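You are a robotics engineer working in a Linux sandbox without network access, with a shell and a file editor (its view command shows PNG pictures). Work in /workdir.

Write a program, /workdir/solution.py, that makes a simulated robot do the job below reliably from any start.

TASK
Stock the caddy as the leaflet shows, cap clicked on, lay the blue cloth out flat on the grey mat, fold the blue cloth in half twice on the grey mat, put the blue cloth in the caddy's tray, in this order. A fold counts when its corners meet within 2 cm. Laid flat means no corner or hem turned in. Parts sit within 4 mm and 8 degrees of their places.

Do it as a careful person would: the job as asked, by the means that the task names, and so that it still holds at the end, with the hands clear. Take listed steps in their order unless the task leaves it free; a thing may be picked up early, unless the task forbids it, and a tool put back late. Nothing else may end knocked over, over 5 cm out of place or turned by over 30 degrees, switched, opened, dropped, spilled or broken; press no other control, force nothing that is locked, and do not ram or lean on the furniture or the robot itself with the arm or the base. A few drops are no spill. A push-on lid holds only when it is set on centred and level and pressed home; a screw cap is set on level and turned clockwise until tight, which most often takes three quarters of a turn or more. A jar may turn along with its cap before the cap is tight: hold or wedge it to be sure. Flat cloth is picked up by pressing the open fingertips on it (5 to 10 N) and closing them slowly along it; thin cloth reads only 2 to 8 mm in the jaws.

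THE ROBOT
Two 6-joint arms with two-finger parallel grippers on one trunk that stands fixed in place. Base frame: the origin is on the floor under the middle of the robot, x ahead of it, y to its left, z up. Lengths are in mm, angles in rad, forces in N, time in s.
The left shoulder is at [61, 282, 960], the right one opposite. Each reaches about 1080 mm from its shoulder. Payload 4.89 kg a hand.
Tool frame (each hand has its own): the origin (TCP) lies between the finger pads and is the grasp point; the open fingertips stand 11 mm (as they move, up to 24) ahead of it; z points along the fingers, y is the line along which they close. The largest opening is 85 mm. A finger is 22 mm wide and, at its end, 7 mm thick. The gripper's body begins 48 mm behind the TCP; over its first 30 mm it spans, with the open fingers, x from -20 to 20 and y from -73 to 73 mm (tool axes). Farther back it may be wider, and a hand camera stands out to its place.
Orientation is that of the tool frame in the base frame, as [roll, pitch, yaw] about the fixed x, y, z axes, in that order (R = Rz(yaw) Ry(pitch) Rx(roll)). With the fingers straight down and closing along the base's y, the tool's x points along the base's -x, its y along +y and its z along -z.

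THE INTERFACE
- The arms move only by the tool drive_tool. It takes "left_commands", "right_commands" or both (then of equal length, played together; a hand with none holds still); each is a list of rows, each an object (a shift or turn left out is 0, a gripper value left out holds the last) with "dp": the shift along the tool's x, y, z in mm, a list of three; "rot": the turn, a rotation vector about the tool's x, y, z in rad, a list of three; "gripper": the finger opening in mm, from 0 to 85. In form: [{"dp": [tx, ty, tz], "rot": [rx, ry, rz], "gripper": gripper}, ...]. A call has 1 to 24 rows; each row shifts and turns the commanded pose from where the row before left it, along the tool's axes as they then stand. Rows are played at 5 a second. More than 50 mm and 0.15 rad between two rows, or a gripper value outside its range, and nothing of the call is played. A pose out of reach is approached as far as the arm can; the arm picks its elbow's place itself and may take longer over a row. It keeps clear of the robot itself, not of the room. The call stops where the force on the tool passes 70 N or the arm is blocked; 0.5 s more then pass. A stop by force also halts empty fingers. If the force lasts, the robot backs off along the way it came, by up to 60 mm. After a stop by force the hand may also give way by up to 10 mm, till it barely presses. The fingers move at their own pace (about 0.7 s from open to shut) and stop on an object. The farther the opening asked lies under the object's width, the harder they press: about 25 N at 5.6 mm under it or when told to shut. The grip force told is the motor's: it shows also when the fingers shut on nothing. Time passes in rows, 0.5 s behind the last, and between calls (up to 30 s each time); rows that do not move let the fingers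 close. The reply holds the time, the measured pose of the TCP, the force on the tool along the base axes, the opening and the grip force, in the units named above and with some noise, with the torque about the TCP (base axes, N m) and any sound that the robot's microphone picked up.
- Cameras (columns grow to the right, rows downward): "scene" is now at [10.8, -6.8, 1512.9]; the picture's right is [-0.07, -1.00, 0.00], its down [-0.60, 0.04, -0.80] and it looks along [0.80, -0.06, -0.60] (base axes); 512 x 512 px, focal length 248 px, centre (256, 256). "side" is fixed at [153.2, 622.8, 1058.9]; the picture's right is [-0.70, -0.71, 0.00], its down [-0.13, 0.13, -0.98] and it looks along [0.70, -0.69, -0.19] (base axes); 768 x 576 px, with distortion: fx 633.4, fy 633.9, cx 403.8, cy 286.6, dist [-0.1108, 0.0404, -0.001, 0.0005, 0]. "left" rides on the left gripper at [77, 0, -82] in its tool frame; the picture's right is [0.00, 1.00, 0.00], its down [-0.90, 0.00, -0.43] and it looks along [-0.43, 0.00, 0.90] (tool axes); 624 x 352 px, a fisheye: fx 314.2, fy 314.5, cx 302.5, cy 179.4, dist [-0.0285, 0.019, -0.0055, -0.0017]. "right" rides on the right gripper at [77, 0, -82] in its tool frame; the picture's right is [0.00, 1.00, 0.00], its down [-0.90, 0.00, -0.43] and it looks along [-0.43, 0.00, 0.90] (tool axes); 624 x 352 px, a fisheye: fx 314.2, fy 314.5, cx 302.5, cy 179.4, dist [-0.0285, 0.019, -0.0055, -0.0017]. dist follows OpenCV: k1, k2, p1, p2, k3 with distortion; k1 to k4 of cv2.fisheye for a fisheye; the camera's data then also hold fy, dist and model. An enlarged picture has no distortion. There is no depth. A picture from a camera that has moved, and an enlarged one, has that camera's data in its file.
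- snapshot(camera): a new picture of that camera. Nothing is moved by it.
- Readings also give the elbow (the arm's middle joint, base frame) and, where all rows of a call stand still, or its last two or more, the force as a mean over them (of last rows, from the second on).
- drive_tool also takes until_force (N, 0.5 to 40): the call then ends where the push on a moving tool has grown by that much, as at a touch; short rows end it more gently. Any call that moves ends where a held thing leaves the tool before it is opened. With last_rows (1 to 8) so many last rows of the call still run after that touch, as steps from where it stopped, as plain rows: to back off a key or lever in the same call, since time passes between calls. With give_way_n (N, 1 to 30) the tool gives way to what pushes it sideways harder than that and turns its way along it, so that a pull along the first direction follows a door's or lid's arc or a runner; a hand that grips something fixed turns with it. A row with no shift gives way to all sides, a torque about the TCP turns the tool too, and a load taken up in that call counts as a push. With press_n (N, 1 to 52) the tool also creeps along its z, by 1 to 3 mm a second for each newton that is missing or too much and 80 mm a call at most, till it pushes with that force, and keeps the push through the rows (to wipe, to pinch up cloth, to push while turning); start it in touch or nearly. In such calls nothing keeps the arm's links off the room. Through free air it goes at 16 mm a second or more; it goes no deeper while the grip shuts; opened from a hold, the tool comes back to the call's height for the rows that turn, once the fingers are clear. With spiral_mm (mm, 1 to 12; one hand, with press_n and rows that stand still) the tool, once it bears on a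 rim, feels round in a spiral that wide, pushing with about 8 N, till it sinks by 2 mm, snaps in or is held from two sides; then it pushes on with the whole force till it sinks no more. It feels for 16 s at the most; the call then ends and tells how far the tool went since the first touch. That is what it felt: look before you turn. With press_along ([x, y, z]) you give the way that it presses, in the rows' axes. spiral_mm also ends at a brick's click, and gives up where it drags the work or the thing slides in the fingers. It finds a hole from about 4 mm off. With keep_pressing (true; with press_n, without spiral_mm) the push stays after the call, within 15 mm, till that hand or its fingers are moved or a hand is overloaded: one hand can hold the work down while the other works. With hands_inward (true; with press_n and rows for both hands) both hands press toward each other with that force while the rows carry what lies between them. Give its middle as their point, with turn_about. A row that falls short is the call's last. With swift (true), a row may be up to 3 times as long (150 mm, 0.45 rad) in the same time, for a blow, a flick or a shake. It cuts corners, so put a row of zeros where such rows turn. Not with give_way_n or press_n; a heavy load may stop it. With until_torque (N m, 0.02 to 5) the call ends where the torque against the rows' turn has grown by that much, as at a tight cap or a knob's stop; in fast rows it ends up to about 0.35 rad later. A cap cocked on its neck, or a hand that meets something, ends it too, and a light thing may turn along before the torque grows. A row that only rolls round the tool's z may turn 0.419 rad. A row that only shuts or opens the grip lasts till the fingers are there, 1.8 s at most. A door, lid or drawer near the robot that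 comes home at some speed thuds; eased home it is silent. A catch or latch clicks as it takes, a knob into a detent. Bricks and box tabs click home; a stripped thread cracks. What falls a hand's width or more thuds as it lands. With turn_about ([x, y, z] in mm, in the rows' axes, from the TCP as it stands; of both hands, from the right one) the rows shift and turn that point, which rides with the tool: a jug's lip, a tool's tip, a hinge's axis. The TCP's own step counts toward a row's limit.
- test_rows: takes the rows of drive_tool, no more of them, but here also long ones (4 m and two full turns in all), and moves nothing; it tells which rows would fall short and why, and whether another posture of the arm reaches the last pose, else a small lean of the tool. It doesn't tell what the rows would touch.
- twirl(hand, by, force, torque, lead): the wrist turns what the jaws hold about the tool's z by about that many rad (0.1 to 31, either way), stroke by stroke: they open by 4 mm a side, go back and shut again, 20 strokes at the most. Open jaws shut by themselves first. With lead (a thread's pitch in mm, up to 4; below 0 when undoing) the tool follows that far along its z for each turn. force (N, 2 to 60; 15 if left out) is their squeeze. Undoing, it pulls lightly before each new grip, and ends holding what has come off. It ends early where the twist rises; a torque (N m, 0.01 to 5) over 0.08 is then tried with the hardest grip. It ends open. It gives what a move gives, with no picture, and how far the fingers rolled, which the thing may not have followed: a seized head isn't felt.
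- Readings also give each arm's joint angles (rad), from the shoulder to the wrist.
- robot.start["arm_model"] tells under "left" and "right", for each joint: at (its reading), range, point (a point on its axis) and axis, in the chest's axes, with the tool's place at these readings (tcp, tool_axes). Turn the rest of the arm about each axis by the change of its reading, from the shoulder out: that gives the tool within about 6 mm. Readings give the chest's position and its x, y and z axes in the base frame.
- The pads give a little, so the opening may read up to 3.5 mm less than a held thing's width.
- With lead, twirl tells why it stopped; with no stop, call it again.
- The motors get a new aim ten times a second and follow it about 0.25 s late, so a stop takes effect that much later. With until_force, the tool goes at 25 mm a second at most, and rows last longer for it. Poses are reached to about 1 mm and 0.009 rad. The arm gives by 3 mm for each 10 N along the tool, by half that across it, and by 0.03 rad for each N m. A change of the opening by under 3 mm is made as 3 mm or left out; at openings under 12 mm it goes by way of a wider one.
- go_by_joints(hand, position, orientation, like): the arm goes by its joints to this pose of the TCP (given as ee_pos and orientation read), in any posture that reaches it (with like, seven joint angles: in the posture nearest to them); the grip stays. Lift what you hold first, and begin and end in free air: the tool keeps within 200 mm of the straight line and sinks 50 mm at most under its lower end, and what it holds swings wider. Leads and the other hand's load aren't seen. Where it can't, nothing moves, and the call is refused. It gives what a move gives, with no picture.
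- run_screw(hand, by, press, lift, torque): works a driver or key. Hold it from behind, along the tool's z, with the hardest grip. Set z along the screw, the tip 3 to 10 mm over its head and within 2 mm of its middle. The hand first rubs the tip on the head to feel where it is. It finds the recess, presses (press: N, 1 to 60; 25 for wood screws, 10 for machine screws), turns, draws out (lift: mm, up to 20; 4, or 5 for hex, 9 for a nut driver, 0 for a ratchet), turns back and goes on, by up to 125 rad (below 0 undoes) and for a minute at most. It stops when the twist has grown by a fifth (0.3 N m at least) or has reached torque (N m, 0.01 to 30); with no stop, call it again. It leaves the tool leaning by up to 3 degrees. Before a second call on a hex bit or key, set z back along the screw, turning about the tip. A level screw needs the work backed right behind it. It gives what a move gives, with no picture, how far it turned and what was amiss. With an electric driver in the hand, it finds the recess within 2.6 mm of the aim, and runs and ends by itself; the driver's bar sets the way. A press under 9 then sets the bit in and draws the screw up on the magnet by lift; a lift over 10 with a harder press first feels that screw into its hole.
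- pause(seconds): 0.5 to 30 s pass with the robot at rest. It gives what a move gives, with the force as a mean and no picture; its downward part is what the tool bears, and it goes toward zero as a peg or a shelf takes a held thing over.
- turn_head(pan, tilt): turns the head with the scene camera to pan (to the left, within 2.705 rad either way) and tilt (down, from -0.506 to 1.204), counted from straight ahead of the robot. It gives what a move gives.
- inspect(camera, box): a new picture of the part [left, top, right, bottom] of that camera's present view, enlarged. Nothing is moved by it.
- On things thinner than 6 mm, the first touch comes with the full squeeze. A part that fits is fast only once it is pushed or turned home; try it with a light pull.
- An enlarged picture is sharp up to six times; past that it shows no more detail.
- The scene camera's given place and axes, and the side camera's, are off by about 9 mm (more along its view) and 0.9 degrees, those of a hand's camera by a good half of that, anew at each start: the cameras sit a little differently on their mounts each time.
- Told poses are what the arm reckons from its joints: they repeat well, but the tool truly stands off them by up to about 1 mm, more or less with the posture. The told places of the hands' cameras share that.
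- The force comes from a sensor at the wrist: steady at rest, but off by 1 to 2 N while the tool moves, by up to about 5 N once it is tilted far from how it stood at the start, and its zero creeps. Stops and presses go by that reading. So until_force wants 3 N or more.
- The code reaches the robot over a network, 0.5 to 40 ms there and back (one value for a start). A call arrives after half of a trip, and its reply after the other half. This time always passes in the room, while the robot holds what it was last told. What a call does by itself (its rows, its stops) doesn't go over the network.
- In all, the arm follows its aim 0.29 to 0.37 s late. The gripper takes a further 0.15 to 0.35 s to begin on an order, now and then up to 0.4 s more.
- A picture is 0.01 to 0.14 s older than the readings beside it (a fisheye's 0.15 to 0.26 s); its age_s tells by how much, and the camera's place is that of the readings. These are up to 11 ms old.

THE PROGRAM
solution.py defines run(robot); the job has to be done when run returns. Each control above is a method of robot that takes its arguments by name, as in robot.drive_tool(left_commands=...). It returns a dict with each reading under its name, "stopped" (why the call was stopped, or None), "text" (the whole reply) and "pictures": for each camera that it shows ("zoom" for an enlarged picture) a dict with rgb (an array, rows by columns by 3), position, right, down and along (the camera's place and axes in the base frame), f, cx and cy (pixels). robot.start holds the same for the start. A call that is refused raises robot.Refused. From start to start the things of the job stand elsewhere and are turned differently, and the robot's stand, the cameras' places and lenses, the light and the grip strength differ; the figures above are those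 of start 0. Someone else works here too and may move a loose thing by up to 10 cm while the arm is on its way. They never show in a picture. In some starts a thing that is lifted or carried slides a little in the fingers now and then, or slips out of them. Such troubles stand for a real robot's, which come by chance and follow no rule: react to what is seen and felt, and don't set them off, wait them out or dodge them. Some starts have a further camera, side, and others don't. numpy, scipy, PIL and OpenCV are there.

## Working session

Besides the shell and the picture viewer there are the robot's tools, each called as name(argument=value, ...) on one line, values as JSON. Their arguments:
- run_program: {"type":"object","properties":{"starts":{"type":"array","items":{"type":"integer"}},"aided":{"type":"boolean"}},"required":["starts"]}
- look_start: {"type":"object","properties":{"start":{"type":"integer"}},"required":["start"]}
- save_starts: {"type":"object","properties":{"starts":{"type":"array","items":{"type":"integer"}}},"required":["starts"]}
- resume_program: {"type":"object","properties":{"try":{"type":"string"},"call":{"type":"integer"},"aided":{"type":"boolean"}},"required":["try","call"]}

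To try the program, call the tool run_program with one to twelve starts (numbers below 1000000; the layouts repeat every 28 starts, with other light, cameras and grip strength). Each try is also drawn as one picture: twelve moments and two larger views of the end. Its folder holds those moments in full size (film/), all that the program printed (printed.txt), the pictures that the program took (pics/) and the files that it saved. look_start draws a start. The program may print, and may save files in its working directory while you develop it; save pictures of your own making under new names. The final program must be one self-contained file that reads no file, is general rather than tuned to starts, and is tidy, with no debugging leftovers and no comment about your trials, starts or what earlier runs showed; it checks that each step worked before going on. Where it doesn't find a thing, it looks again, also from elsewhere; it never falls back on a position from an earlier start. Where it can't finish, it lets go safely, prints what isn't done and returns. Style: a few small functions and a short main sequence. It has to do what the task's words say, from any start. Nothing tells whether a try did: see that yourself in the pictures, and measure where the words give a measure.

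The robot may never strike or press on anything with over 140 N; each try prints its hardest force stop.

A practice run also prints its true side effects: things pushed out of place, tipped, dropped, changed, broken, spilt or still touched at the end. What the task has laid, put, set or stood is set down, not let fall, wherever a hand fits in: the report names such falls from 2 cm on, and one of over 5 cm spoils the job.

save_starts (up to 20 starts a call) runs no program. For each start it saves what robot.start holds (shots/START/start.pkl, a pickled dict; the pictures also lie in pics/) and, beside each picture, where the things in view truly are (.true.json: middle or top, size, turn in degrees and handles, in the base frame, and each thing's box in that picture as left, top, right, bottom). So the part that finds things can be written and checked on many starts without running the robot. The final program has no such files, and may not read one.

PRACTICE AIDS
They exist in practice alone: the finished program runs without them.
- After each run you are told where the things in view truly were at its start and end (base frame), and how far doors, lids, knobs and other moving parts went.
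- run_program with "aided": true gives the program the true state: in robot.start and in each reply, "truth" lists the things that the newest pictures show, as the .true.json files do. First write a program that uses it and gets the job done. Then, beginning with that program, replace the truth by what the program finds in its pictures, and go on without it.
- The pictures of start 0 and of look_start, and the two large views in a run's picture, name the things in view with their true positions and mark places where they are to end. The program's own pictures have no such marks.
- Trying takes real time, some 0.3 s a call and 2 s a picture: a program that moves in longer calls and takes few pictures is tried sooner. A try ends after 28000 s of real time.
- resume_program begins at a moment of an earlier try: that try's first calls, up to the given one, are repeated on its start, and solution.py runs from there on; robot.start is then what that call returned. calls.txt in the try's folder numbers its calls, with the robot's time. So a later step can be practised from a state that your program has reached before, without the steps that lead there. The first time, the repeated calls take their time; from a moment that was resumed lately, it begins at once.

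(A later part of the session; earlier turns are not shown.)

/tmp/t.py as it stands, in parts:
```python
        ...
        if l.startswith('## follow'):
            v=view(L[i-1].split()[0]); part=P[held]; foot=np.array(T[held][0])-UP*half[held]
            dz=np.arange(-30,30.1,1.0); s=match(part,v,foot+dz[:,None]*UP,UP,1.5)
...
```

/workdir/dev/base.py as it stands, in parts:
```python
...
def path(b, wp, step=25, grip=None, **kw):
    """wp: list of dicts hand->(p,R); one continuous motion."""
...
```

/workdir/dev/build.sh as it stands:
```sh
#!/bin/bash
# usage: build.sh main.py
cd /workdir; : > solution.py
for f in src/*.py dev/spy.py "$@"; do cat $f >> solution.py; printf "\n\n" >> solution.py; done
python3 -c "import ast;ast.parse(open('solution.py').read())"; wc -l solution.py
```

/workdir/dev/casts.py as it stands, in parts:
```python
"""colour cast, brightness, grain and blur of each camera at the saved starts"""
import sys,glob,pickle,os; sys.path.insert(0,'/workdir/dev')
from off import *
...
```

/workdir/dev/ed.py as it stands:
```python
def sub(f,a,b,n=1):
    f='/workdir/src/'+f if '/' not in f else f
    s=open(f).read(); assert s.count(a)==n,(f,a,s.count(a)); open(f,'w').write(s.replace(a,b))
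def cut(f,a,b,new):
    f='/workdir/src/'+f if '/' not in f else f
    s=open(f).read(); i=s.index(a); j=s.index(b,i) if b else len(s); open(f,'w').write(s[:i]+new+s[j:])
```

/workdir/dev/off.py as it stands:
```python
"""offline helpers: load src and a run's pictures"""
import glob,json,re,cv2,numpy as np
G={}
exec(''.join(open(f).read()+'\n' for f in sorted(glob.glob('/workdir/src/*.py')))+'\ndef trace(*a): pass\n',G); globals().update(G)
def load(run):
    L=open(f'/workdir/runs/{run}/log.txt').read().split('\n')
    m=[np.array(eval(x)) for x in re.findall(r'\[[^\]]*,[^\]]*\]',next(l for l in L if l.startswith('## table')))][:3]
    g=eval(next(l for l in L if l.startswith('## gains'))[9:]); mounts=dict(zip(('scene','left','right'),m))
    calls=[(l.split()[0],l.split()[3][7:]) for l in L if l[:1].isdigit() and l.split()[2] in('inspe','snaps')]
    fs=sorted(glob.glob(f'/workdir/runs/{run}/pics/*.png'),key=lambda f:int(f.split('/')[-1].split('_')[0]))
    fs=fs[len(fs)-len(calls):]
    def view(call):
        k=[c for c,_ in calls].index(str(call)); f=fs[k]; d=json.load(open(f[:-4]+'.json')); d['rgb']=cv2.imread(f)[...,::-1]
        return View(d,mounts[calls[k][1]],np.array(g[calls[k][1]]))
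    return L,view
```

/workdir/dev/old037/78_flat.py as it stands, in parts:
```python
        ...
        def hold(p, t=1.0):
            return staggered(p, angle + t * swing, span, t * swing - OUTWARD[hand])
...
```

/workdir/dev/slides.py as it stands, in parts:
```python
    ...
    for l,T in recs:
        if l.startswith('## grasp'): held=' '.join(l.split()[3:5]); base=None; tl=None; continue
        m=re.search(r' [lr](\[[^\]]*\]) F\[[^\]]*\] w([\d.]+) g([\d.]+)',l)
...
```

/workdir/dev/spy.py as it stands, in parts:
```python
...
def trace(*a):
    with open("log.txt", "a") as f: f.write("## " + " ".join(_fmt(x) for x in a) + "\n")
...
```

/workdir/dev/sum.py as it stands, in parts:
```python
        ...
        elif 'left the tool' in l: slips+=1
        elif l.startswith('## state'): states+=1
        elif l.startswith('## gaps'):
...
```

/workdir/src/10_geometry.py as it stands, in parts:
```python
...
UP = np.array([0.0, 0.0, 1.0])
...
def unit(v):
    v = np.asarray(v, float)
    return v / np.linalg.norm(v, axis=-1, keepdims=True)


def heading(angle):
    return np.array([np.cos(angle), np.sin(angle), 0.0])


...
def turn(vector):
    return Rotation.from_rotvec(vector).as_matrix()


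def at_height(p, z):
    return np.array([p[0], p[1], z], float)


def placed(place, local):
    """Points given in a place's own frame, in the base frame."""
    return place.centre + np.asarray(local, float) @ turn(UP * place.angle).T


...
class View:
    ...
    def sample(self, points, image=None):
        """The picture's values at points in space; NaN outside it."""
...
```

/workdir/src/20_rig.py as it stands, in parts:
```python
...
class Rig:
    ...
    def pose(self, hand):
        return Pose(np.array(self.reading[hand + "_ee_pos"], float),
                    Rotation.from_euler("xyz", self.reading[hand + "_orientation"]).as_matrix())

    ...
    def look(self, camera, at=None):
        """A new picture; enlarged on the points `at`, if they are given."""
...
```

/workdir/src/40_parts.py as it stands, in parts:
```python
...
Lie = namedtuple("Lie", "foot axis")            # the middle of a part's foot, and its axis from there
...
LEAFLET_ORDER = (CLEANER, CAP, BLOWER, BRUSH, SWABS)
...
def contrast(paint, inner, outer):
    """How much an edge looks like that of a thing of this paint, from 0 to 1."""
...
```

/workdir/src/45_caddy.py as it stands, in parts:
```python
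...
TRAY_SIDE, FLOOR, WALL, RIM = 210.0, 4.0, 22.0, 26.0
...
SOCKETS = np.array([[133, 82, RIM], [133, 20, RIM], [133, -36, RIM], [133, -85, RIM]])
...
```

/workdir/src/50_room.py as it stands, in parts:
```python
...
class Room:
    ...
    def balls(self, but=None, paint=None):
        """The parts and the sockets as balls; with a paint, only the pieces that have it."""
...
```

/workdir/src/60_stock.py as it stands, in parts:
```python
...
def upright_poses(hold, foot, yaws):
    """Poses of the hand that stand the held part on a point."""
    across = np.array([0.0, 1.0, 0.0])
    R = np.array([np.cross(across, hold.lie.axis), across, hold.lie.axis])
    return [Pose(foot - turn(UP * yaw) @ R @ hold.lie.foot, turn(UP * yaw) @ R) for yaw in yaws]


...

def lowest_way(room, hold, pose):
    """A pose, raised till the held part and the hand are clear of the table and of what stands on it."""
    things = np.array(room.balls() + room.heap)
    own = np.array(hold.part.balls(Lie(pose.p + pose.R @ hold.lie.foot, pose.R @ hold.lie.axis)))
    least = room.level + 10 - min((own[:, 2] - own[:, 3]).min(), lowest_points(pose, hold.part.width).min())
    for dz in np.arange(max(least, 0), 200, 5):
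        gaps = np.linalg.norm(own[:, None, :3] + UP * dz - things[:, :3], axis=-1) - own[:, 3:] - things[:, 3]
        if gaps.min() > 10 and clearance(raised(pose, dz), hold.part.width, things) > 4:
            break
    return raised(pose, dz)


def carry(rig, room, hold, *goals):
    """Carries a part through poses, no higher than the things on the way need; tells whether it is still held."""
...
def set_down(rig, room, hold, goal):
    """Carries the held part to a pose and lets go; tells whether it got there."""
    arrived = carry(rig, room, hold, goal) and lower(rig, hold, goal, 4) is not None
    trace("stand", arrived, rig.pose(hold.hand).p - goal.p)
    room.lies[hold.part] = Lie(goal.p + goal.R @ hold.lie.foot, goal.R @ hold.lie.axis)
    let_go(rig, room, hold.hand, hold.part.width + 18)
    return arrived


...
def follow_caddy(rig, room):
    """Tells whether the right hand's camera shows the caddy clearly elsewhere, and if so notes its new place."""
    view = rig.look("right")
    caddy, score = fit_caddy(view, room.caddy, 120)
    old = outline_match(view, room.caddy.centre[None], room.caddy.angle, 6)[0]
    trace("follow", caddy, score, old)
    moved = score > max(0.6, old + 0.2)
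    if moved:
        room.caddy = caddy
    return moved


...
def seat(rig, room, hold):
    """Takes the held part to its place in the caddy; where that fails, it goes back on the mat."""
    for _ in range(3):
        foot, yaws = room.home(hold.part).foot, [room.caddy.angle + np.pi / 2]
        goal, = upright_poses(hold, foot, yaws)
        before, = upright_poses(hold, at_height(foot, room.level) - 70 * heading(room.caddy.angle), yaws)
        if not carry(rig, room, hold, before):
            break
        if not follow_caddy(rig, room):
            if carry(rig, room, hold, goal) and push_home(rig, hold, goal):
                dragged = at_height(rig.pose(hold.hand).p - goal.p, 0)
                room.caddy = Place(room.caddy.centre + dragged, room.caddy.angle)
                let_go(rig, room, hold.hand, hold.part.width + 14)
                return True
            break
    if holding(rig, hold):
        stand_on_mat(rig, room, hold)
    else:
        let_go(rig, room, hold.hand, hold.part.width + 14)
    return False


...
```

View /tmp/a.png

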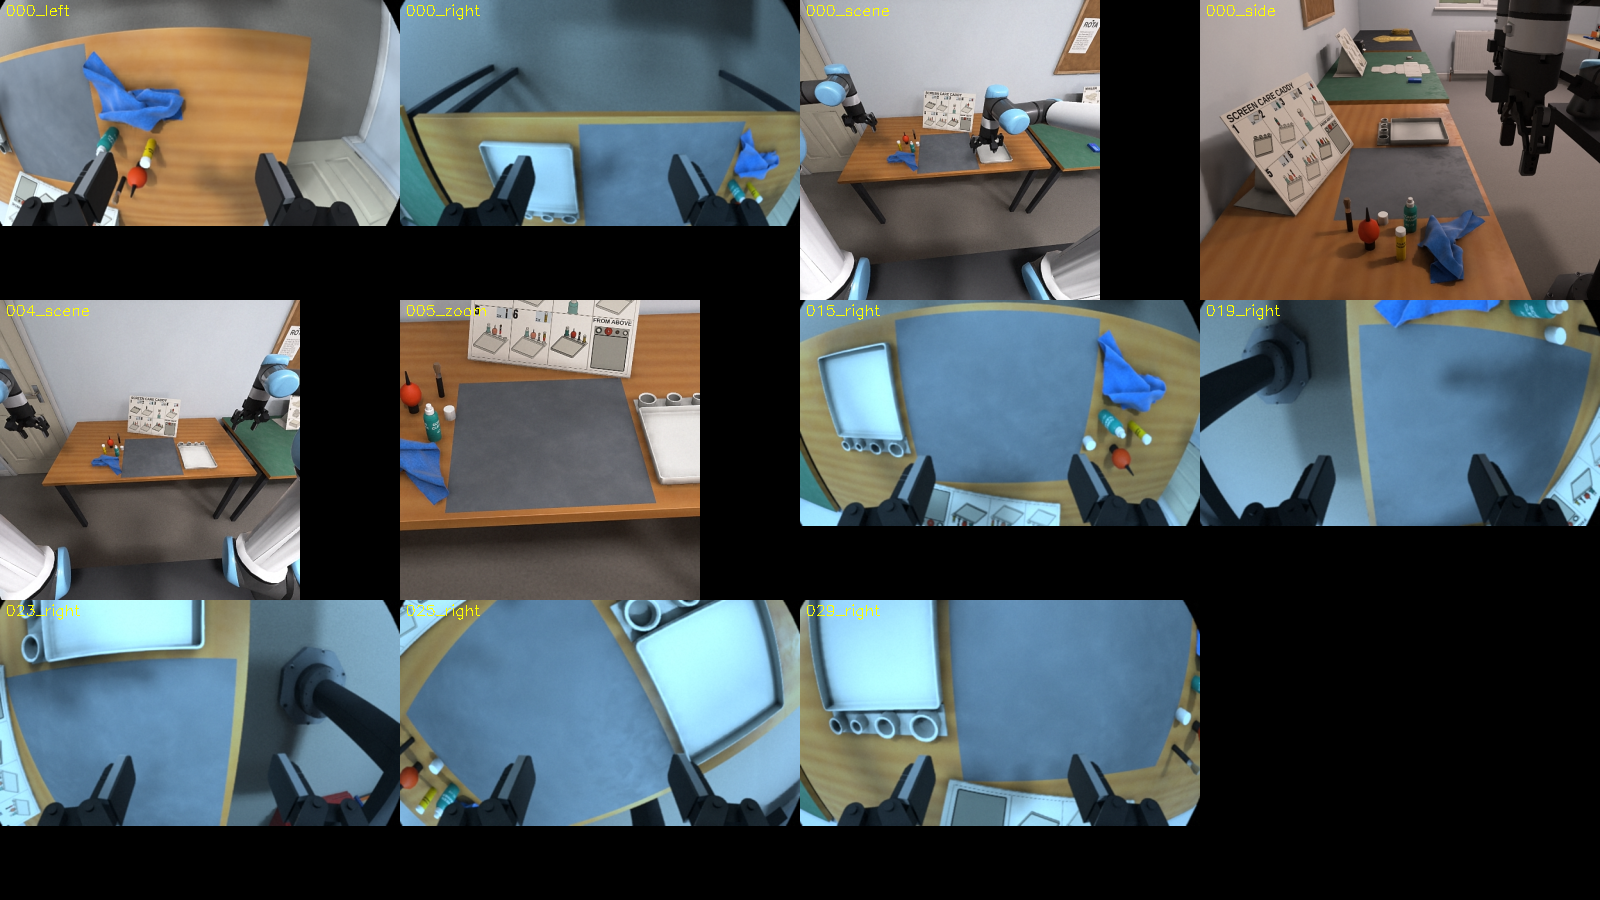

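```bash
cd /workdir; sed -i 's/v=view(L\[i-1\].split()\[0\])/v=view(next(x for x in L[i::-1] if x[:1].isdigit()).split()[0])/' /tmp/t.py; python3 /tmp/t.py && echo ok
```

```text
screen cleaner -2:0.37/0.27 -2:0.28/0.28 -3:0.26/0.24 2:0.53/0.42 4:0.46/0.41 -3:0.42/0.37 -23:0.43/0.43 2:0.38/0.36 -20:0.32/0.32 -6:0.38/0.37 4:0.59/0.54 -2:0.38/0.32 -1:0.48/0.40 -5:0.49/0.44 -18:0.42/0.36 -6:0.53/0.51 3:0.49/0.44 2:0.55/0.49 -6:0.40/0.39 4:0.44/0.43 -8:0.59/0.52 -16:0.41/0.38
sprayer cap -14:0.39/0.36 15:0.42/0.32 -2:0.29/0.19 -10:0.41/0.40 -1:0.60/0.48 -16:0.27/0.26 15:0.41/0.37 15:0.27/0.24 -9:0.47/0.41 26:0.43/0.40 12:0.42/0.40 -1:0.42/0.39 -15:0.44/0.44 -11:0.44/0.41 24:0.38/0.38 -10:0.40/0.36 28:0.46/0.42 -12:0.34/0.33 27:0.32/0.30 27:0.42/0.35 14:0.42/0.41
dust blower 1:0.16/0.08 2:0.21/0.10 2:0.19/0.08 3:0.16/0.09 -1:0.16/0.13 2:0.20/0.08 -1:0.29/0.15 2:0.16/0.08 -1:0.17/0.10 4:0.17/0.09 0:0.16/0.11 -1:0.22/0.14 0:0.19/0.12 -3:0.19/0.12 2:0.16/0.09 4:0.19/0.11 3:0.20/0.11 4:0.19/0.11 3:0.16/0.09 2:0.21/0.13 3:0.21/0.11
lens brush 1:0.75/0.59 0:0.72/0.57 -2:0.60/0.51 2:0.88/0.76 3:0.93/0.78 2:0.79/0.73 -4:0.85/0.68 0:0.64/0.58 4:0.86/0.73 0:0.82/0.71 1:0.90/0.75 1:0.90/0.71 1:0.88/0.73 0:0.85/0.67 -2:0.85/0.73 4:0.89/0.75 1:0.85/0.72 1:0.91/0.73 3:0.90/0.77 -2:0.82/0.68 1:0.82/0.71
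swab tube 0:0.75/0.67 -12:0.53/0.53 -13:0.20/0.18 2:0.73/0.67 -2:0.63/0.56 -4:0.71/0.64 -1:0.67/0.59 1:0.45/0.44 -8:0.69/0.68 0:0.69/0.66 -1:0.76/0.71 1:0.71/0.64 -4:0.50/0.46 -10:0.69/0.65 -3:0.74/0.72 1:0.67/0.66 0:0.75/0.68 3:0.73/0.71 -12:0.71/0.69 -1:0.71/0.63 -12:0.44/0.42
ok
```

View /tmp/a.png

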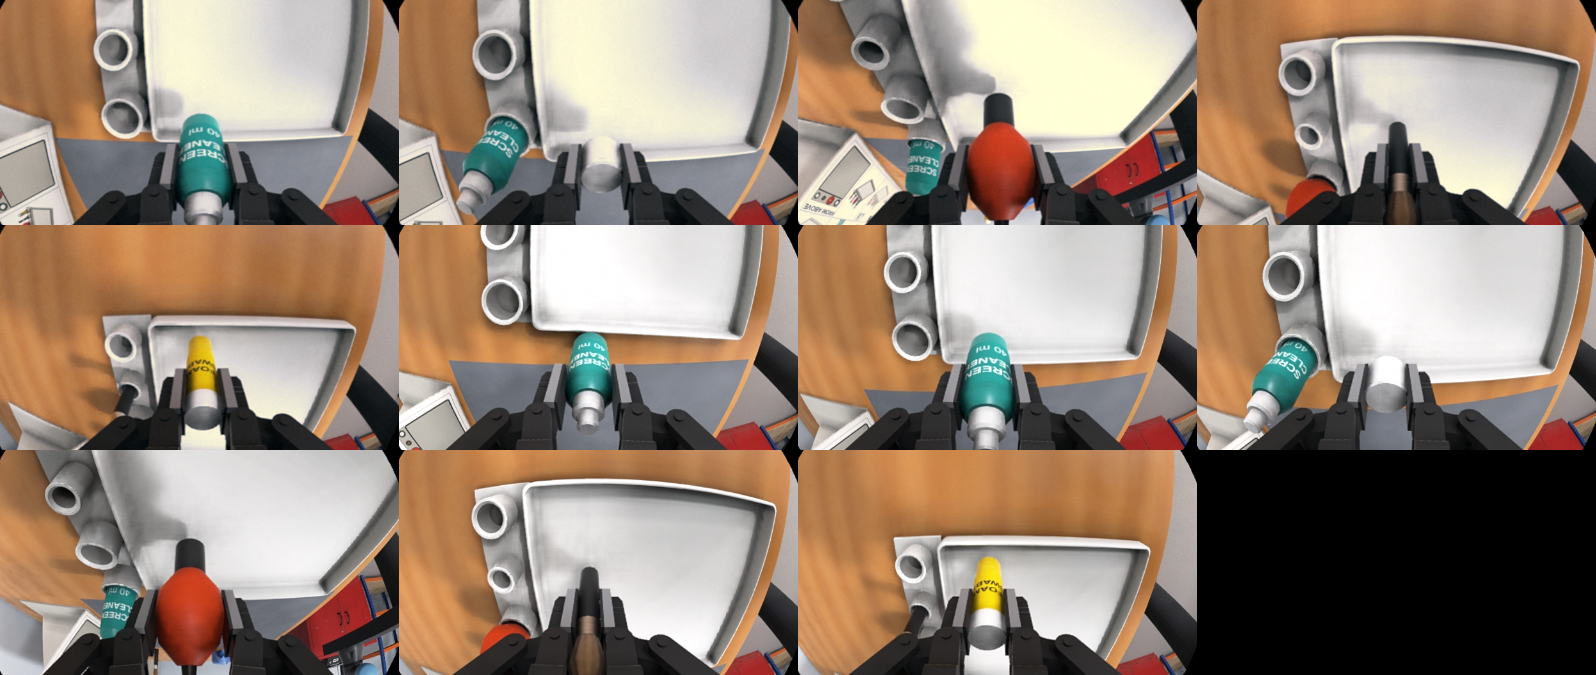

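```bash
cd /workdir; python3 - <<'E'
import sys; sys.path.insert(0,'dev')
from ed import *
s=open('src/40_parts.py').read()
s+='''

def slide_of(part, view, lie):
    """How far down its axis from a lie a view shows a part's foot; 0 where that doesn't show."""
    paint, _, radii, _ = part.shape[0]
    across = unit(np.cross(lie.axis, view.position - lie.foot))
    rim = np.array([lie.foot + radii[0] * turn(angle * lie.axis) @ np.cross(across, lie.axis) for angle in (-0.4, 0, 0.4)])
    slides = np.arange(-8.0, 45)
    inner, *outer = (view.sample(rim - (slides + d)[:, None, None] * lie.axis) for d in (-3, 3, 6, 9))
    edges = np.nan_to_num(np.min([contrast(paint, inner, beyond) for beyond in outer], 0).mean(1))
    edges = ndimage.gaussian_filter1d(edges, 1.5)
    trace("slide", part.name, slides[np.argmax(edges)], edges.max())
    return slides[np.argmax(edges)] * (edges.max() > 0.4)
'''
open('src/40_parts.py','w').write(s)
E
cat > /tmp/t.py <<'E'
import sys,glob,json,os; sys.path.insert(0,'/workdir/dev')
from off import *
P={p.name:p for p in LEAFLET_ORDER}; res={}; got=[]
G['trace']=lambda *a: got.append(a)
half={'screen cleaner':46.5,'dust blower':56,'lens brush':47,'swab tube':41,'sprayer cap':13}
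for d in sorted(glob.glob('/workdir/runs/087_*')+glob.glob('/workdir/runs/080_start11*')+glob.glob('/workdir/runs/075_start111')):
    run=os.path.basename(d); L,view=load(run); T={}; held=None
    for i,l in enumerate(L):
        if l.startswith('      T ') and not any(k in l for k in ('caddy','mat','cloth','leaflet')): T[' '.join(l.split()[1:3])]=eval(l[l.index('[['):])
        if l.startswith('## grasp'): held=' '.join(l.split()[3:5])
        if l.startswith('## state'): break
        if l.startswith('## follow'):
            v=view(next(x for x in L[i::-1] if x[:1].isdigit()).split()[0]); part=P[held]; foot=np.array(T[held][0])-UP*half[held]
            slide_of(part,v,Lie(foot,UP)); slide_of(part,v,Lie(foot+20*UP,UP))
            res.setdefault(held,[]).append(f'{got[-2][2]:.0f},{got[-1][2]:.0f}:{got[-2][3]:.2f}')
for k,v in res.items(): print(k,*v)
E
python3 /tmp/t.py
```

```text
screen cleaner 0,20:0.85 0,20:0.90 1,21:0.90 -2,18:0.94 -3,17:0.94 1,21:0.93 1,21:0.94 -2,18:0.93 -4,16:0.92 -3,17:0.94 -3,17:0.94 -1,19:0.93 0,20:0.93 -3,17:0.93 0,20:0.91 -5,15:0.91 -3,17:0.93 -1,19:0.94 -1,19:0.93 -2,18:0.94 2,22:0.94 0,20:0.94
sprayer cap 1,21:0.09 0,20:0.01 1,21:0.28 -2,18:0.06 -2,18:0.06 2,22:0.11 2,22:0.06 -8,-8:0.00 -4,16:0.03 -8,-8:0.00 -2,18:0.06 -2,18:0.08 -8,-8:0.00 -8,-8:0.00 -2,18:0.00 -4,16:0.04 -8,-8:0.00 -2,18:0.09 -1,19:0.17 -8,-8:0.00 0,20:0.02
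dust blower -2,18:0.97 -1,19:0.96 -1,19:0.97 -2,18:0.97 -2,18:0.96 -1,19:0.96 0,20:0.97 -2,18:0.96 -3,17:0.97 -3,17:0.96 -1,19:0.97 -1,19:0.96 0,20:0.96 -2,18:0.96 0,20:0.97 -3,17:0.95 -1,19:0.95 -2,18:0.96 -2,18:0.96 -1,19:0.97 -2,18:0.96
lens brush 0,20:0.97 -1,19:0.97 0,20:0.95 -2,18:0.97 -4,16:0.96 0,20:0.96 2,22:0.97 -1,19:0.97 -4,16:0.96 -2,18:0.97 -1,19:0.95 -1,19:0.96 2,22:0.96 -1,19:0.95 2,22:0.95 -3,17:0.96 -1,19:0.98 -3,17:0.96 -2,18:0.95 1,21:0.96 -1,19:0.97
swab tube -1,19:0.94 0,20:0.93 3,23:0.86 -2,18:0.93 -2,18:0.83 2,22:0.94 2,22:0.95 0,20:0.93 -7,14:0.96 -2,18:0.93 0,20:0.93 -1,19:0.91 2,22:0.26 -4,16:0.90 1,21:0.91 -4,16:0.94 1,21:0.93 -4,16:0.93 -1,19:0.93 1,21:0.93 -1,19:0.92
```

```bash
cd /workdir; python3 - <<'E'
import sys; sys.path.insert(0,'dev')
from ed import *
sub('60_stock.py','''def lowest_way(room, hold, pose):''','''def lie_at(hold, pose):
    return Lie(pose.p + pose.R @ hold.lie.foot, pose.R @ hold.lie.axis)


def has_slid(rig, hold):
    """Tells whether a look shows the part clearly further out of the fingers, and if so corrects the hold."""
    slide = slide_of(hold.part, rig.look(hold.hand), lie_at(hold, rig.pose(hold.hand)))
    if slide > 9:
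        hold.lie.foot[:] -= slide * hold.lie.axis
    return slide > 9


def lowest_way(room, hold, pose):''')
sub('60_stock.py','hold.part.balls(Lie(pose.p + pose.R @ hold.lie.foot, pose.R @ hold.lie.axis))','hold.part.balls(lie_at(hold, pose))')
sub('60_stock.py','Lie(goal.p + goal.R @ hold.lie.foot, goal.R @ hold.lie.axis)','lie_at(hold, goal)')
sub('60_stock.py','''        goal, = upright_poses(hold, foot, yaws)
        before, = upright_poses(hold, at_height(foot, room.level) - 70 * heading(room.caddy.angle), yaws)
        if not carry(rig, room, hold, before):
            break
''','''        goal, = upright_poses(hold, foot, yaws)
        stops = placed(room.caddy, [(40, TRAY_SIDE / 2 + 50, 0), (SOCKETS[hold.part.socket] - [70, 0, RIM])])
        if any(not carry(rig, room, hold, *upright_poses(hold, stop, yaws)) or has_slid(rig, hold) for stop in stops):
            break
''')
sub('60_stock.py','moved = score > max(0.6, old + 0.2)','moved = score > max(0.45, old + 0.2)')
sub('60_stock.py','''    """Takes the held part to its place in the caddy; where that fails, it goes back on the mat."""''','''    """Takes the held part to its place in the caddy, with a look at it before the tray and before its socket.
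    Where that fails, it goes back on the mat."""''')
E
bash dev/build.sh
```

```text
1878 solution.py
```

run_program(starts=[266,111,120,104,106,115,400,401,402,403,404,405], aided=true)

```text
start 266: the program ran to its end; ended at 912 s after 471 calls; force stops 0; side effects: none; picture: runs/088_start266/film.png
truly, at the start (base frame, mm): screen cleaner middle [869.0, 309.0, 786.0], turned -97.0 degrees; dust blower middle [936.0, 276.0, 796.0], turned -93.0 degrees; lens brush middle [999.0, 180.0, 787.0], turned -64.0 degrees; swab tube middle [906.0, 386.0, 781.0], turned -90.0 degrees; sprayer cap middle [836.0, 210.0, 753.0], turned -71.0 degrees; blue cloth middle [756.0, 256.0, 757.0], its own corners [[801.0, 354.0, 741.0], [755.0, 279.0, 741.0], [644.0, 172.0, 741.0], [820.0, 243.0, 741.0]], 21% lying open; grey mat top [825.0, -50.0, 740.0], turned -90.0 degrees; caddy's tray top [775.0, -372.0, 744.0], turned -90.0 degrees; screen care caddy middle [800.0, -372.0, 753.0], turned -90.0 degrees
truly, at the end (base frame, mm): screen cleaner middle [910.0, -289.0, 790.0], turned -97.0 degrees; dust blower middle [909.0, -353.0, 800.0], turned -97.0 degrees; lens brush middle [909.0, -408.0, 791.0], turned -56.0 degrees; swab tube middle [909.0, -458.0, 785.0], turned -79.0 degrees; sprayer cap middle [910.0, -289.0, 829.0], turned -73.0 degrees; blue cloth middle [774.0, -377.0, 748.0], its own corners [[849.0, -309.0, 745.0], [841.0, -306.0, 755.0], [842.0, -302.0, 746.0], [843.0, -304.0, 746.0]], 26% lying open; grey mat top [825.0, -50.0, 740.0], turned -90.0 degrees; caddy's tray top [775.0, -372.0, 744.0], turned -90.0 degrees; screen care caddy middle [800.0, -372.0, 753.0], turned -90.0 degrees

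start 111: the program ran to its end; ended at 883 s after 455 calls; force stops 0; side effects: none; picture: runs/088_start111/film.png
truly, at the start (base frame, mm): screen cleaner middle [833.0, 202.0, 786.0], turned -88.0 degrees; dust blower middle [902.0, 281.0, 796.0], turned -96.0 degrees; lens brush middle [956.0, 180.0, 787.0], turned -123.0 degrees; swab tube middle [836.0, 260.0, 781.0], turned -74.0 degrees; sprayer cap middle [885.0, 198.0, 753.0], turned -108.0 degrees; blue cloth middle [756.0, 256.0, 757.0], its own corners [[801.0, 354.0, 741.0], [755.0, 279.0, 741.0], [644.0, 172.0, 741.0], [820.0, 243.0, 741.0]], 21% lying open; grey mat top [825.0, -50.0, 740.0], turned -90.0 degrees; caddy's tray top [775.0, -372.0, 744.0], turned -90.0 degrees; screen care caddy middle [800.0, -372.0, 753.0], turned -90.0 degrees
truly, at the end (base frame, mm): screen cleaner middle [908.0, -290.0, 790.0], turned -178.0 degrees; dust blower middle [908.0, -353.0, 800.0], turned -92.0 degrees; lens brush middle [908.0, -410.0, 791.0], turned -123.0 degrees; swab tube middle [908.0, -459.0, 785.0], turned -74.0 degrees; sprayer cap middle [908.0, -290.0, 829.0], turned -107.0 degrees; blue cloth middle [772.0, -373.0, 748.0], its own corners [[846.0, -306.0, 745.0], [840.0, -303.0, 754.0], [840.0, -297.0, 751.0], [840.0, -300.0, 745.0]], 25% lying open; grey mat top [825.0, -50.0, 740.0], turned -90.0 degrees; caddy's tray top [775.0, -372.0, 744.0], turned -90.0 degrees; screen care caddy middle [800.0, -372.0, 753.0], turned -90.0 degrees

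start 120: the program ran to its end; ended at 1377 s after 706 calls; force stops 0; side effects: none; picture: runs/088_start120/film.png
truly, at the start (base frame, mm): screen cleaner middle [841.0, 284.0, 786.0], turned -52.0 degrees; dust blower middle [947.0, 229.0, 796.0], turned -85.0 degrees; lens brush middle [868.0, 213.0, 787.0], turned -62.0 degrees; swab tube middle [917.0, 282.0, 781.0], turned -92.0 degrees; sprayer cap middle [823.0, 184.0, 753.0], turned -79.0 degrees; blue cloth middle [756.0, 256.0, 757.0], its own corners [[801.0, 354.0, 741.0], [755.0, 279.0, 741.0], [644.0, 172.0, 741.0], [820.0, 243.0, 741.0]], 21% lying open; grey mat top [825.0, -50.0, 740.0], turned -90.0 degrees; caddy's tray top [775.0, -372.0, 744.0], turned -90.0 degrees; screen care caddy middle [800.0, -372.0, 753.0], turned -90.0 degrees
truly, at the end (base frame, mm): screen cleaner middle [906.0, -287.0, 790.0], turned -54.0 degrees; dust blower middle [906.0, -350.0, 800.0], turned -84.0 degrees; lens brush middle [908.0, -404.0, 791.0], turned -11.0 degrees; swab tube middle [909.0, -456.0, 785.0], turned -92.0 degrees; sprayer cap middle [906.0, -287.0, 829.0], turned -77.0 degrees; blue cloth middle [770.0, -371.0, 748.0], its own corners [[836.0, -294.0, 746.0], [835.0, -302.0, 745.0], [836.0, -296.0, 750.0], [837.0, -293.0, 748.0]], 26% lying open; grey mat top [825.0, -50.0, 740.0], turned -90.0 degrees; caddy's tray top [774.0, -371.0, 744.0], turned -89.0 degrees; screen care caddy middle [799.0, -371.0, 753.0], turned -89.0 degrees

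start 104: the program ran to its end; ended at 908 s after 479 calls; force stops 0; side effects: none; picture: runs/088_start104/film.png
truly, at the start (base frame, mm): screen cleaner middle [811.0, 163.0, 786.0], turned -76.0 degrees; dust blower middle [876.0, 276.0, 796.0], turned -93.0 degrees; lens brush middle [917.0, 212.0, 787.0], turned -68.0 degrees; swab tube middle [969.0, 244.0, 781.0], turned -89.0 degrees; sprayer cap middle [874.0, 203.0, 753.0], turned -75.0 degrees; blue cloth middle [756.0, 256.0, 757.0], its own corners [[801.0, 354.0, 741.0], [755.0, 279.0, 741.0], [644.0, 172.0, 741.0], [820.0, 243.0, 741.0]], 21% lying open; grey mat top [825.0, -50.0, 740.0], turned -90.0 degrees; caddy's tray top [775.0, -372.0, 744.0], turned -90.0 degrees; screen care caddy middle [800.0, -372.0, 753.0], turned -90.0 degrees
truly, at the end (base frame, mm): screen cleaner middle [908.0, -290.0, 790.0], turned -78.0 degrees; dust blower middle [910.0, -353.0, 800.0], turned -93.0 degrees; lens brush middle [909.0, -409.0, 791.0], turned -68.0 degrees; swab tube middle [908.0, -458.0, 785.0], turned -89.0 degrees; sprayer cap middle [908.0, -290.0, 829.0], turned -75.0 degrees; blue cloth middle [774.0, -382.0, 748.0], its own corners [[846.0, -315.0, 745.0], [843.0, -311.0, 754.0], [844.0, -309.0, 746.0], [841.0, -309.0, 745.0]], 26% lying open; grey mat top [825.0, -50.0, 740.0], turned -90.0 degrees; caddy's tray top [775.0, -372.0, 744.0], turned -90.0 degrees; screen care caddy middle [800.0, -372.0, 753.0], turned -90.0 degrees

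start 106: the program ran to its end; ended at 910 s after 505 calls; force stops 0; side effects: none; picture: runs/088_start106/film.png
truly, at the start (base frame, mm): screen cleaner middle [1030.0, 191.0, 786.0], turned -51.0 degrees; dust blower middle [931.0, 260.0, 796.0], turned -96.0 degrees; lens brush middle [831.0, 207.0, 787.0], turned -124.0 degrees; swab tube middle [914.0, 354.0, 781.0], turned -109.0 degrees; sprayer cap middle [952.0, 182.0, 753.0], turned -122.0 degrees; blue cloth middle [756.0, 256.0, 757.0], its own corners [[801.0, 354.0, 741.0], [755.0, 279.0, 741.0], [644.0, 172.0, 741.0], [820.0, 243.0, 741.0]], 21% lying open; grey mat top [825.0, -50.0, 740.0], turned -90.0 degrees; caddy's tray top [775.0, -372.0, 744.0], turned -90.0 degrees; screen care caddy middle [800.0, -372.0, 753.0], turned -90.0 degrees
truly, at the end (base frame, mm): screen cleaner middle [907.0, -291.0, 790.0], turned -51.0 degrees; dust blower middle [792.0, -30.0, 796.0], turned 105.0 degrees; lens brush middle [831.0, 207.0, 787.0], turned -124.0 degrees; swab tube middle [914.0, 354.0, 781.0], turned -109.0 degrees; sprayer cap middle [907.0, -291.0, 829.0], turned -122.0 degrees; blue cloth middle [756.0, 256.0, 757.0], its own corners [[801.0, 354.0, 741.0], [755.0, 279.0, 741.0], [644.0, 172.0, 741.0], [820.0, 243.0, 741.0]], 21% lying open; grey mat top [825.0, -50.0, 740.0], turned -90.0 degrees; caddy's tray top [774.0, -373.0, 744.0], turned -90.0 degrees; screen care caddy middle [799.0, -373.0, 753.0], turned -90.0 degrees
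Stopped: the dust blower is not in its place. Not done: stocking the caddy; laying out, folding and stowing the cloth; the last check of the parts

start 115: the program ran to its end; ended at 925 s after 482 calls; force stops 0; side effects: none; picture: runs/088_start115/film.png
truly, at the start (base frame, mm): screen cleaner middle [1017.0, 274.0, 786.0], turned -91.0 degrees; dust blower middle [879.0, 230.0, 796.0], turned -98.0 degrees; lens brush middle [944.0, 190.0, 787.0], turned -130.0 degrees; swab tube middle [958.0, 297.0, 781.0], turned -54.0 degrees; sprayer cap middle [826.0, 161.0, 753.0], turned -88.0 degrees; blue cloth middle [756.0, 256.0, 757.0], its own corners [[801.0, 354.0, 741.0], [755.0, 279.0, 741.0], [644.0, 172.0, 741.0], [820.0, 243.0, 741.0]], 21% lying open; grey mat top [825.0, -50.0, 740.0], turned -90.0 degrees; caddy's tray top [775.0, -372.0, 744.0], turned -90.0 degrees; screen care caddy middle [800.0, -372.0, 753.0], turned -90.0 degrees
truly, at the end (base frame, mm): screen cleaner middle [908.0, -291.0, 790.0], turned -93.0 degrees; dust blower middle [787.0, -30.0, 796.0], turned -109.0 degrees; lens brush middle [944.0, 190.0, 787.0], turned -130.0 degrees; swab tube middle [958.0, 297.0, 781.0], turned -54.0 degrees; sprayer cap middle [908.0, -291.0, 829.0], turned -88.0 degrees; blue cloth middle [756.0, 256.0, 757.0], its own corners [[801.0, 354.0, 741.0], [755.0, 279.0, 741.0], [644.0, 172.0, 741.0], [820.0, 243.0, 741.0]], 21% lying open; grey mat top [825.0, -50.0, 740.0], turned -90.0 degrees; caddy's tray top [775.0, -372.0, 744.0], turned -90.0 degrees; screen care caddy middle [800.0, -372.0, 753.0], turned -90.0 degrees
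Stopped: the dust blower is not in its place. Not done: stocking the caddy; laying out, folding and stowing the cloth; the last check of the parts

start 400: the program ran to its end; ended at 924 s after 478 calls; force stops 0; side effects: none; picture: runs/088_start400/film.png
truly, at the start (base frame, mm): screen cleaner middle [841.0, 284.0, 786.0], turned -52.0 degrees; dust blower middle [947.0, 229.0, 796.0], turned -85.0 degrees; lens brush middle [868.0, 213.0, 787.0], turned -62.0 degrees; swab tube middle [917.0, 282.0, 781.0], turned -92.0 degrees; sprayer cap middle [823.0, 184.0, 753.0], turned -79.0 degrees; blue cloth middle [756.0, 256.0, 757.0], its own corners [[801.0, 354.0, 741.0], [755.0, 279.0, 741.0], [644.0, 172.0, 741.0], [820.0, 243.0, 741.0]], 21% lying open; grey mat top [825.0, -50.0, 740.0], turned -90.0 degrees; caddy's tray top [775.0, -372.0, 744.0], turned -90.0 degrees; screen care caddy middle [800.0, -372.0, 753.0], turned -90.0 degrees
truly, at the end (base frame, mm): screen cleaner middle [907.0, -290.0, 790.0], turned -52.0 degrees; dust blower middle [648.0, -86.0, 764.0], turned 66.0 degrees; lens brush middle [868.0, 213.0, 787.0], turned -62.0 degrees; swab tube middle [786.0, -30.0, 781.0], turned -92.0 degrees; sprayer cap middle [907.0, -290.0, 829.0], turned -78.0 degrees; blue cloth middle [756.0, 256.0, 757.0], its own corners [[801.0, 354.0, 741.0], [755.0, 279.0, 741.0], [644.0, 172.0, 741.0], [820.0, 243.0, 741.0]], 21% lying open; grey mat top [825.0, -50.0, 740.0], turned -90.0 degrees; caddy's tray top [774.0, -372.0, 744.0], turned -90.0 degrees; screen care caddy middle [799.0, -372.0, 753.0], turned -90.0 degrees
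Stopped: the dust blower is not in its place. Not done: stocking the caddy; laying out, folding and stowing the cloth; the last check of the parts

start 401: the program ran to its end; ended at 905 s after 476 calls; force stops 0; side effects: none; picture: runs/088_start401/film.png
truly, at the start (base frame, mm): screen cleaner middle [833.0, 190.0, 786.0], turned -98.0 degrees; dust blower middle [927.0, 246.0, 796.0], turned -68.0 degrees; lens brush middle [978.0, 187.0, 787.0], turned -103.0 degrees; swab tube middle [858.0, 281.0, 781.0], turned -81.0 degrees; sprayer cap middle [899.0, 161.0, 753.0], turned -85.0 degrees; blue cloth middle [756.0, 256.0, 757.0], its own corners [[801.0, 354.0, 741.0], [755.0, 279.0, 741.0], [644.0, 172.0, 741.0], [820.0, 243.0, 741.0]], 21% lying open; grey mat top [825.0, -50.0, 740.0], turned -90.0 degrees; caddy's tray top [775.0, -372.0, 744.0], turned -90.0 degrees; screen care caddy middle [800.0, -372.0, 753.0], turned -90.0 degrees
truly, at the end (base frame, mm): screen cleaner middle [911.0, -290.0, 790.0], turned -99.0 degrees; dust blower middle [910.0, -352.0, 800.0], turned -81.0 degrees; lens brush middle [910.0, -409.0, 791.0], turned -103.0 degrees; swab tube middle [909.0, -458.0, 785.0], turned -81.0 degrees; sprayer cap middle [911.0, -290.0, 829.0], turned -71.0 degrees; blue cloth middle [774.0, -378.0, 748.0], its own corners [[846.0, -309.0, 745.0], [843.0, -309.0, 754.0], [843.0, -303.0, 751.0], [842.0, -303.0, 749.0]], 26% lying open; grey mat top [825.0, -50.0, 740.0], turned -90.0 degrees; caddy's tray top [776.0, -372.0, 744.0], turned -90.0 degrees; screen care caddy middle [801.0, -372.0, 753.0], turned -90.0 degrees

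start 402: the program ran to its end; ended at 840 s after 441 calls; force stops 0; side effects: none; picture: runs/088_start402/film.png
truly, at the start (base frame, mm): screen cleaner middle [850.0, 239.0, 786.0], turned -103.0 degrees; dust blower middle [923.0, 257.0, 796.0], turned -53.0 degrees; lens brush middle [946.0, 166.0, 787.0], turned -95.0 degrees; swab tube middle [1038.0, 342.0, 781.0], turned -116.0 degrees; sprayer cap middle [884.0, 161.0, 753.0], turned -74.0 degrees; blue cloth middle [756.0, 256.0, 757.0], its own corners [[801.0, 354.0, 741.0], [755.0, 279.0, 741.0], [644.0, 172.0, 741.0], [820.0, 243.0, 741.0]], 21% lying open; grey mat top [825.0, -50.0, 740.0], turned -90.0 degrees; caddy's tray top [775.0, -372.0, 744.0], turned -90.0 degrees
truly, at the end (base frame, mm): screen cleaner middle [906.0, -291.0, 790.0], turned -101.0 degrees; dust blower middle [908.0, -353.0, 800.0], turned -52.0 degrees; lens brush middle [907.0, -409.0, 791.0], turned -95.0 degrees; swab tube middle [907.0, -458.0, 785.0], turned -116.0 degrees; sprayer cap middle [906.0, -291.0, 829.0], turned -75.0 degrees; blue cloth middle [770.0, -374.0, 748.0], its own corners [[843.0, -307.0, 745.0], [839.0, -302.0, 753.0], [838.0, -297.0, 750.0], [837.0, -301.0, 745.0]], 26% lying open; grey mat top [825.0, -50.0, 740.0], turned -90.0 degrees; caddy's tray top [774.0, -373.0, 744.0], turned -90.0 degrees; screen care caddy middle [799.0, -373.0, 753.0], turned -90.0 degrees

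start 403: the program ran to its end; ended at 892 s after 477 calls; force stops 0; side effects: none; picture: runs/088_start403/film.png
truly, at the start (base frame, mm): screen cleaner middle [1026.0, 309.0, 786.0], turned -79.0 degrees; dust blower middle [897.0, 282.0, 796.0], turned -85.0 degrees; lens brush middle [806.0, 174.0, 787.0], turned -102.0 degrees; swab tube middle [957.0, 357.0, 781.0], turned -78.0 degrees; sprayer cap middle [937.0, 170.0, 753.0], turned -103.0 degrees; blue cloth middle [756.0, 256.0, 757.0], its own corners [[801.0, 354.0, 741.0], [755.0, 279.0, 741.0], [644.0, 172.0, 741.0], [820.0, 243.0, 741.0]], 21% lying open; grey mat top [825.0, -50.0, 740.0], turned -90.0 degrees; caddy's tray top [775.0, -372.0, 744.0], turned -90.0 degrees; screen care caddy middle [800.0, -372.0, 753.0], turned -90.0 degrees
truly, at the end (base frame, mm): screen cleaner middle [906.0, -291.0, 790.0], turned -79.0 degrees; dust blower middle [906.0, -354.0, 800.0], turned -85.0 degrees; lens brush middle [906.0, -410.0, 791.0], turned -102.0 degrees; swab tube middle [906.0, -459.0, 785.0], turned -79.0 degrees; sprayer cap middle [906.0, -291.0, 829.0], turned -105.0 degrees; blue cloth middle [773.0, -375.0, 748.0], its own corners [[846.0, -308.0, 745.0], [840.0, -303.0, 754.0], [843.0, -300.0, 746.0], [840.0, -301.0, 746.0]], 25% lying open; grey mat top [825.0, -50.0, 740.0], turned -90.0 degrees; caddy's tray top [773.0, -373.0, 744.0], turned -90.0 degrees; screen care caddy middle [798.0, -373.0, 753.0], turned -90.0 degrees

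start 404: the program ran to its end; ended at 840 s after 445 calls; force stops 0; side effects: none; picture: runs/088_start404/film.png
truly, at the start (base frame, mm): screen cleaner middle [1013.0, 310.0, 786.0], turned -97.0 degrees; dust blower middle [940.0, 214.0, 796.0], turned -97.0 degrees; lens brush middle [869.0, 226.0, 787.0], turned -82.0 degrees; swab tube middle [901.0, 284.0, 781.0], turned -70.0 degrees; sprayer cap middle [840.0, 173.0, 753.0], turned -73.0 degrees; blue cloth middle [756.0, 256.0, 757.0], its own corners [[801.0, 354.0, 741.0], [755.0, 279.0, 741.0], [644.0, 172.0, 741.0], [820.0, 243.0, 741.0]], 21% lying open; grey mat top [825.0, -50.0, 740.0], turned -90.0 degrees; caddy's tray top [775.0, -372.0, 744.0], turned -90.0 degrees; screen care caddy middle [800.0, -372.0, 753.0], turned -90.0 degrees
truly, at the end (base frame, mm): screen cleaner middle [909.0, -290.0, 790.0], turned -96.0 degrees; dust blower middle [911.0, -351.0, 800.0], turned 53.0 degrees; lens brush middle [911.0, -406.0, 791.0], turned -82.0 degrees; swab tube middle [891.0, -450.0, 779.0], turned -63.0 degrees; sprayer cap middle [909.0, -290.0, 829.0], turned -80.0 degrees; blue cloth middle [756.0, 256.0, 757.0], its own corners [[801.0, 354.0, 741.0], [755.0, 279.0, 741.0], [644.0, 172.0, 741.0], [820.0, 243.0, 741.0]], 21% lying open; grey mat top [825.0, -50.0, 740.0], turned -90.0 degrees; caddy's tray top [776.0, -372.0, 744.0], turned -89.0 degrees; screen care caddy middle [801.0, -372.0, 753.0], turned -89.0 degrees
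Stopped: the swab tube is not in its place. Not done: stocking the caddy; laying out, folding and stowing the cloth; the last check of the parts

start 405: the program ran to its end; ended at 911 s after 470 calls; force stops 0; side effects: none; picture: runs/088_start405/film.png
truly, at the start (base frame, mm): screen cleaner middle [916.0, 299.0, 786.0], turned -79.0 degrees; dust blower middle [863.0, 237.0, 796.0], turned -76.0 degrees; lens brush middle [950.0, 206.0, 787.0], turned -115.0 degrees; swab tube middle [980.0, 343.0, 781.0], turned -63.0 degrees; sprayer cap middle [819.0, 174.0, 753.0], turned -65.0 degrees; blue cloth middle [756.0, 256.0, 757.0], its own corners [[801.0, 354.0, 741.0], [755.0, 279.0, 741.0], [644.0, 172.0, 741.0], [820.0, 243.0, 741.0]], 21% lying open; grey mat top [825.0, -50.0, 740.0], turned -90.0 degrees; caddy's tray top [775.0, -372.0, 744.0], turned -90.0 degrees
truly, at the end (base frame, mm): screen cleaner middle [910.0, -292.0, 790.0], turned -80.0 degrees; dust blower middle [908.0, -352.0, 800.0], turned -75.0 degrees; lens brush middle [908.0, -410.0, 791.0], turned -115.0 degrees; swab tube middle [909.0, -460.0, 785.0], turned -62.0 degrees; sprayer cap middle [910.0, -292.0, 829.0], turned -63.0 degrees; blue cloth middle [774.0, -372.0, 748.0], its own corners [[849.0, -307.0, 745.0], [842.0, -300.0, 754.0], [841.0, -296.0, 750.0], [840.0, -301.0, 747.0]], 26% lying open; grey mat top [825.0, -50.0, 740.0], turned -90.0 degrees; caddy's tray top [775.0, -372.0, 744.0], turned -90.0 degrees; screen care caddy middle [800.0, -372.0, 753.0], turned -90.0 degrees
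```

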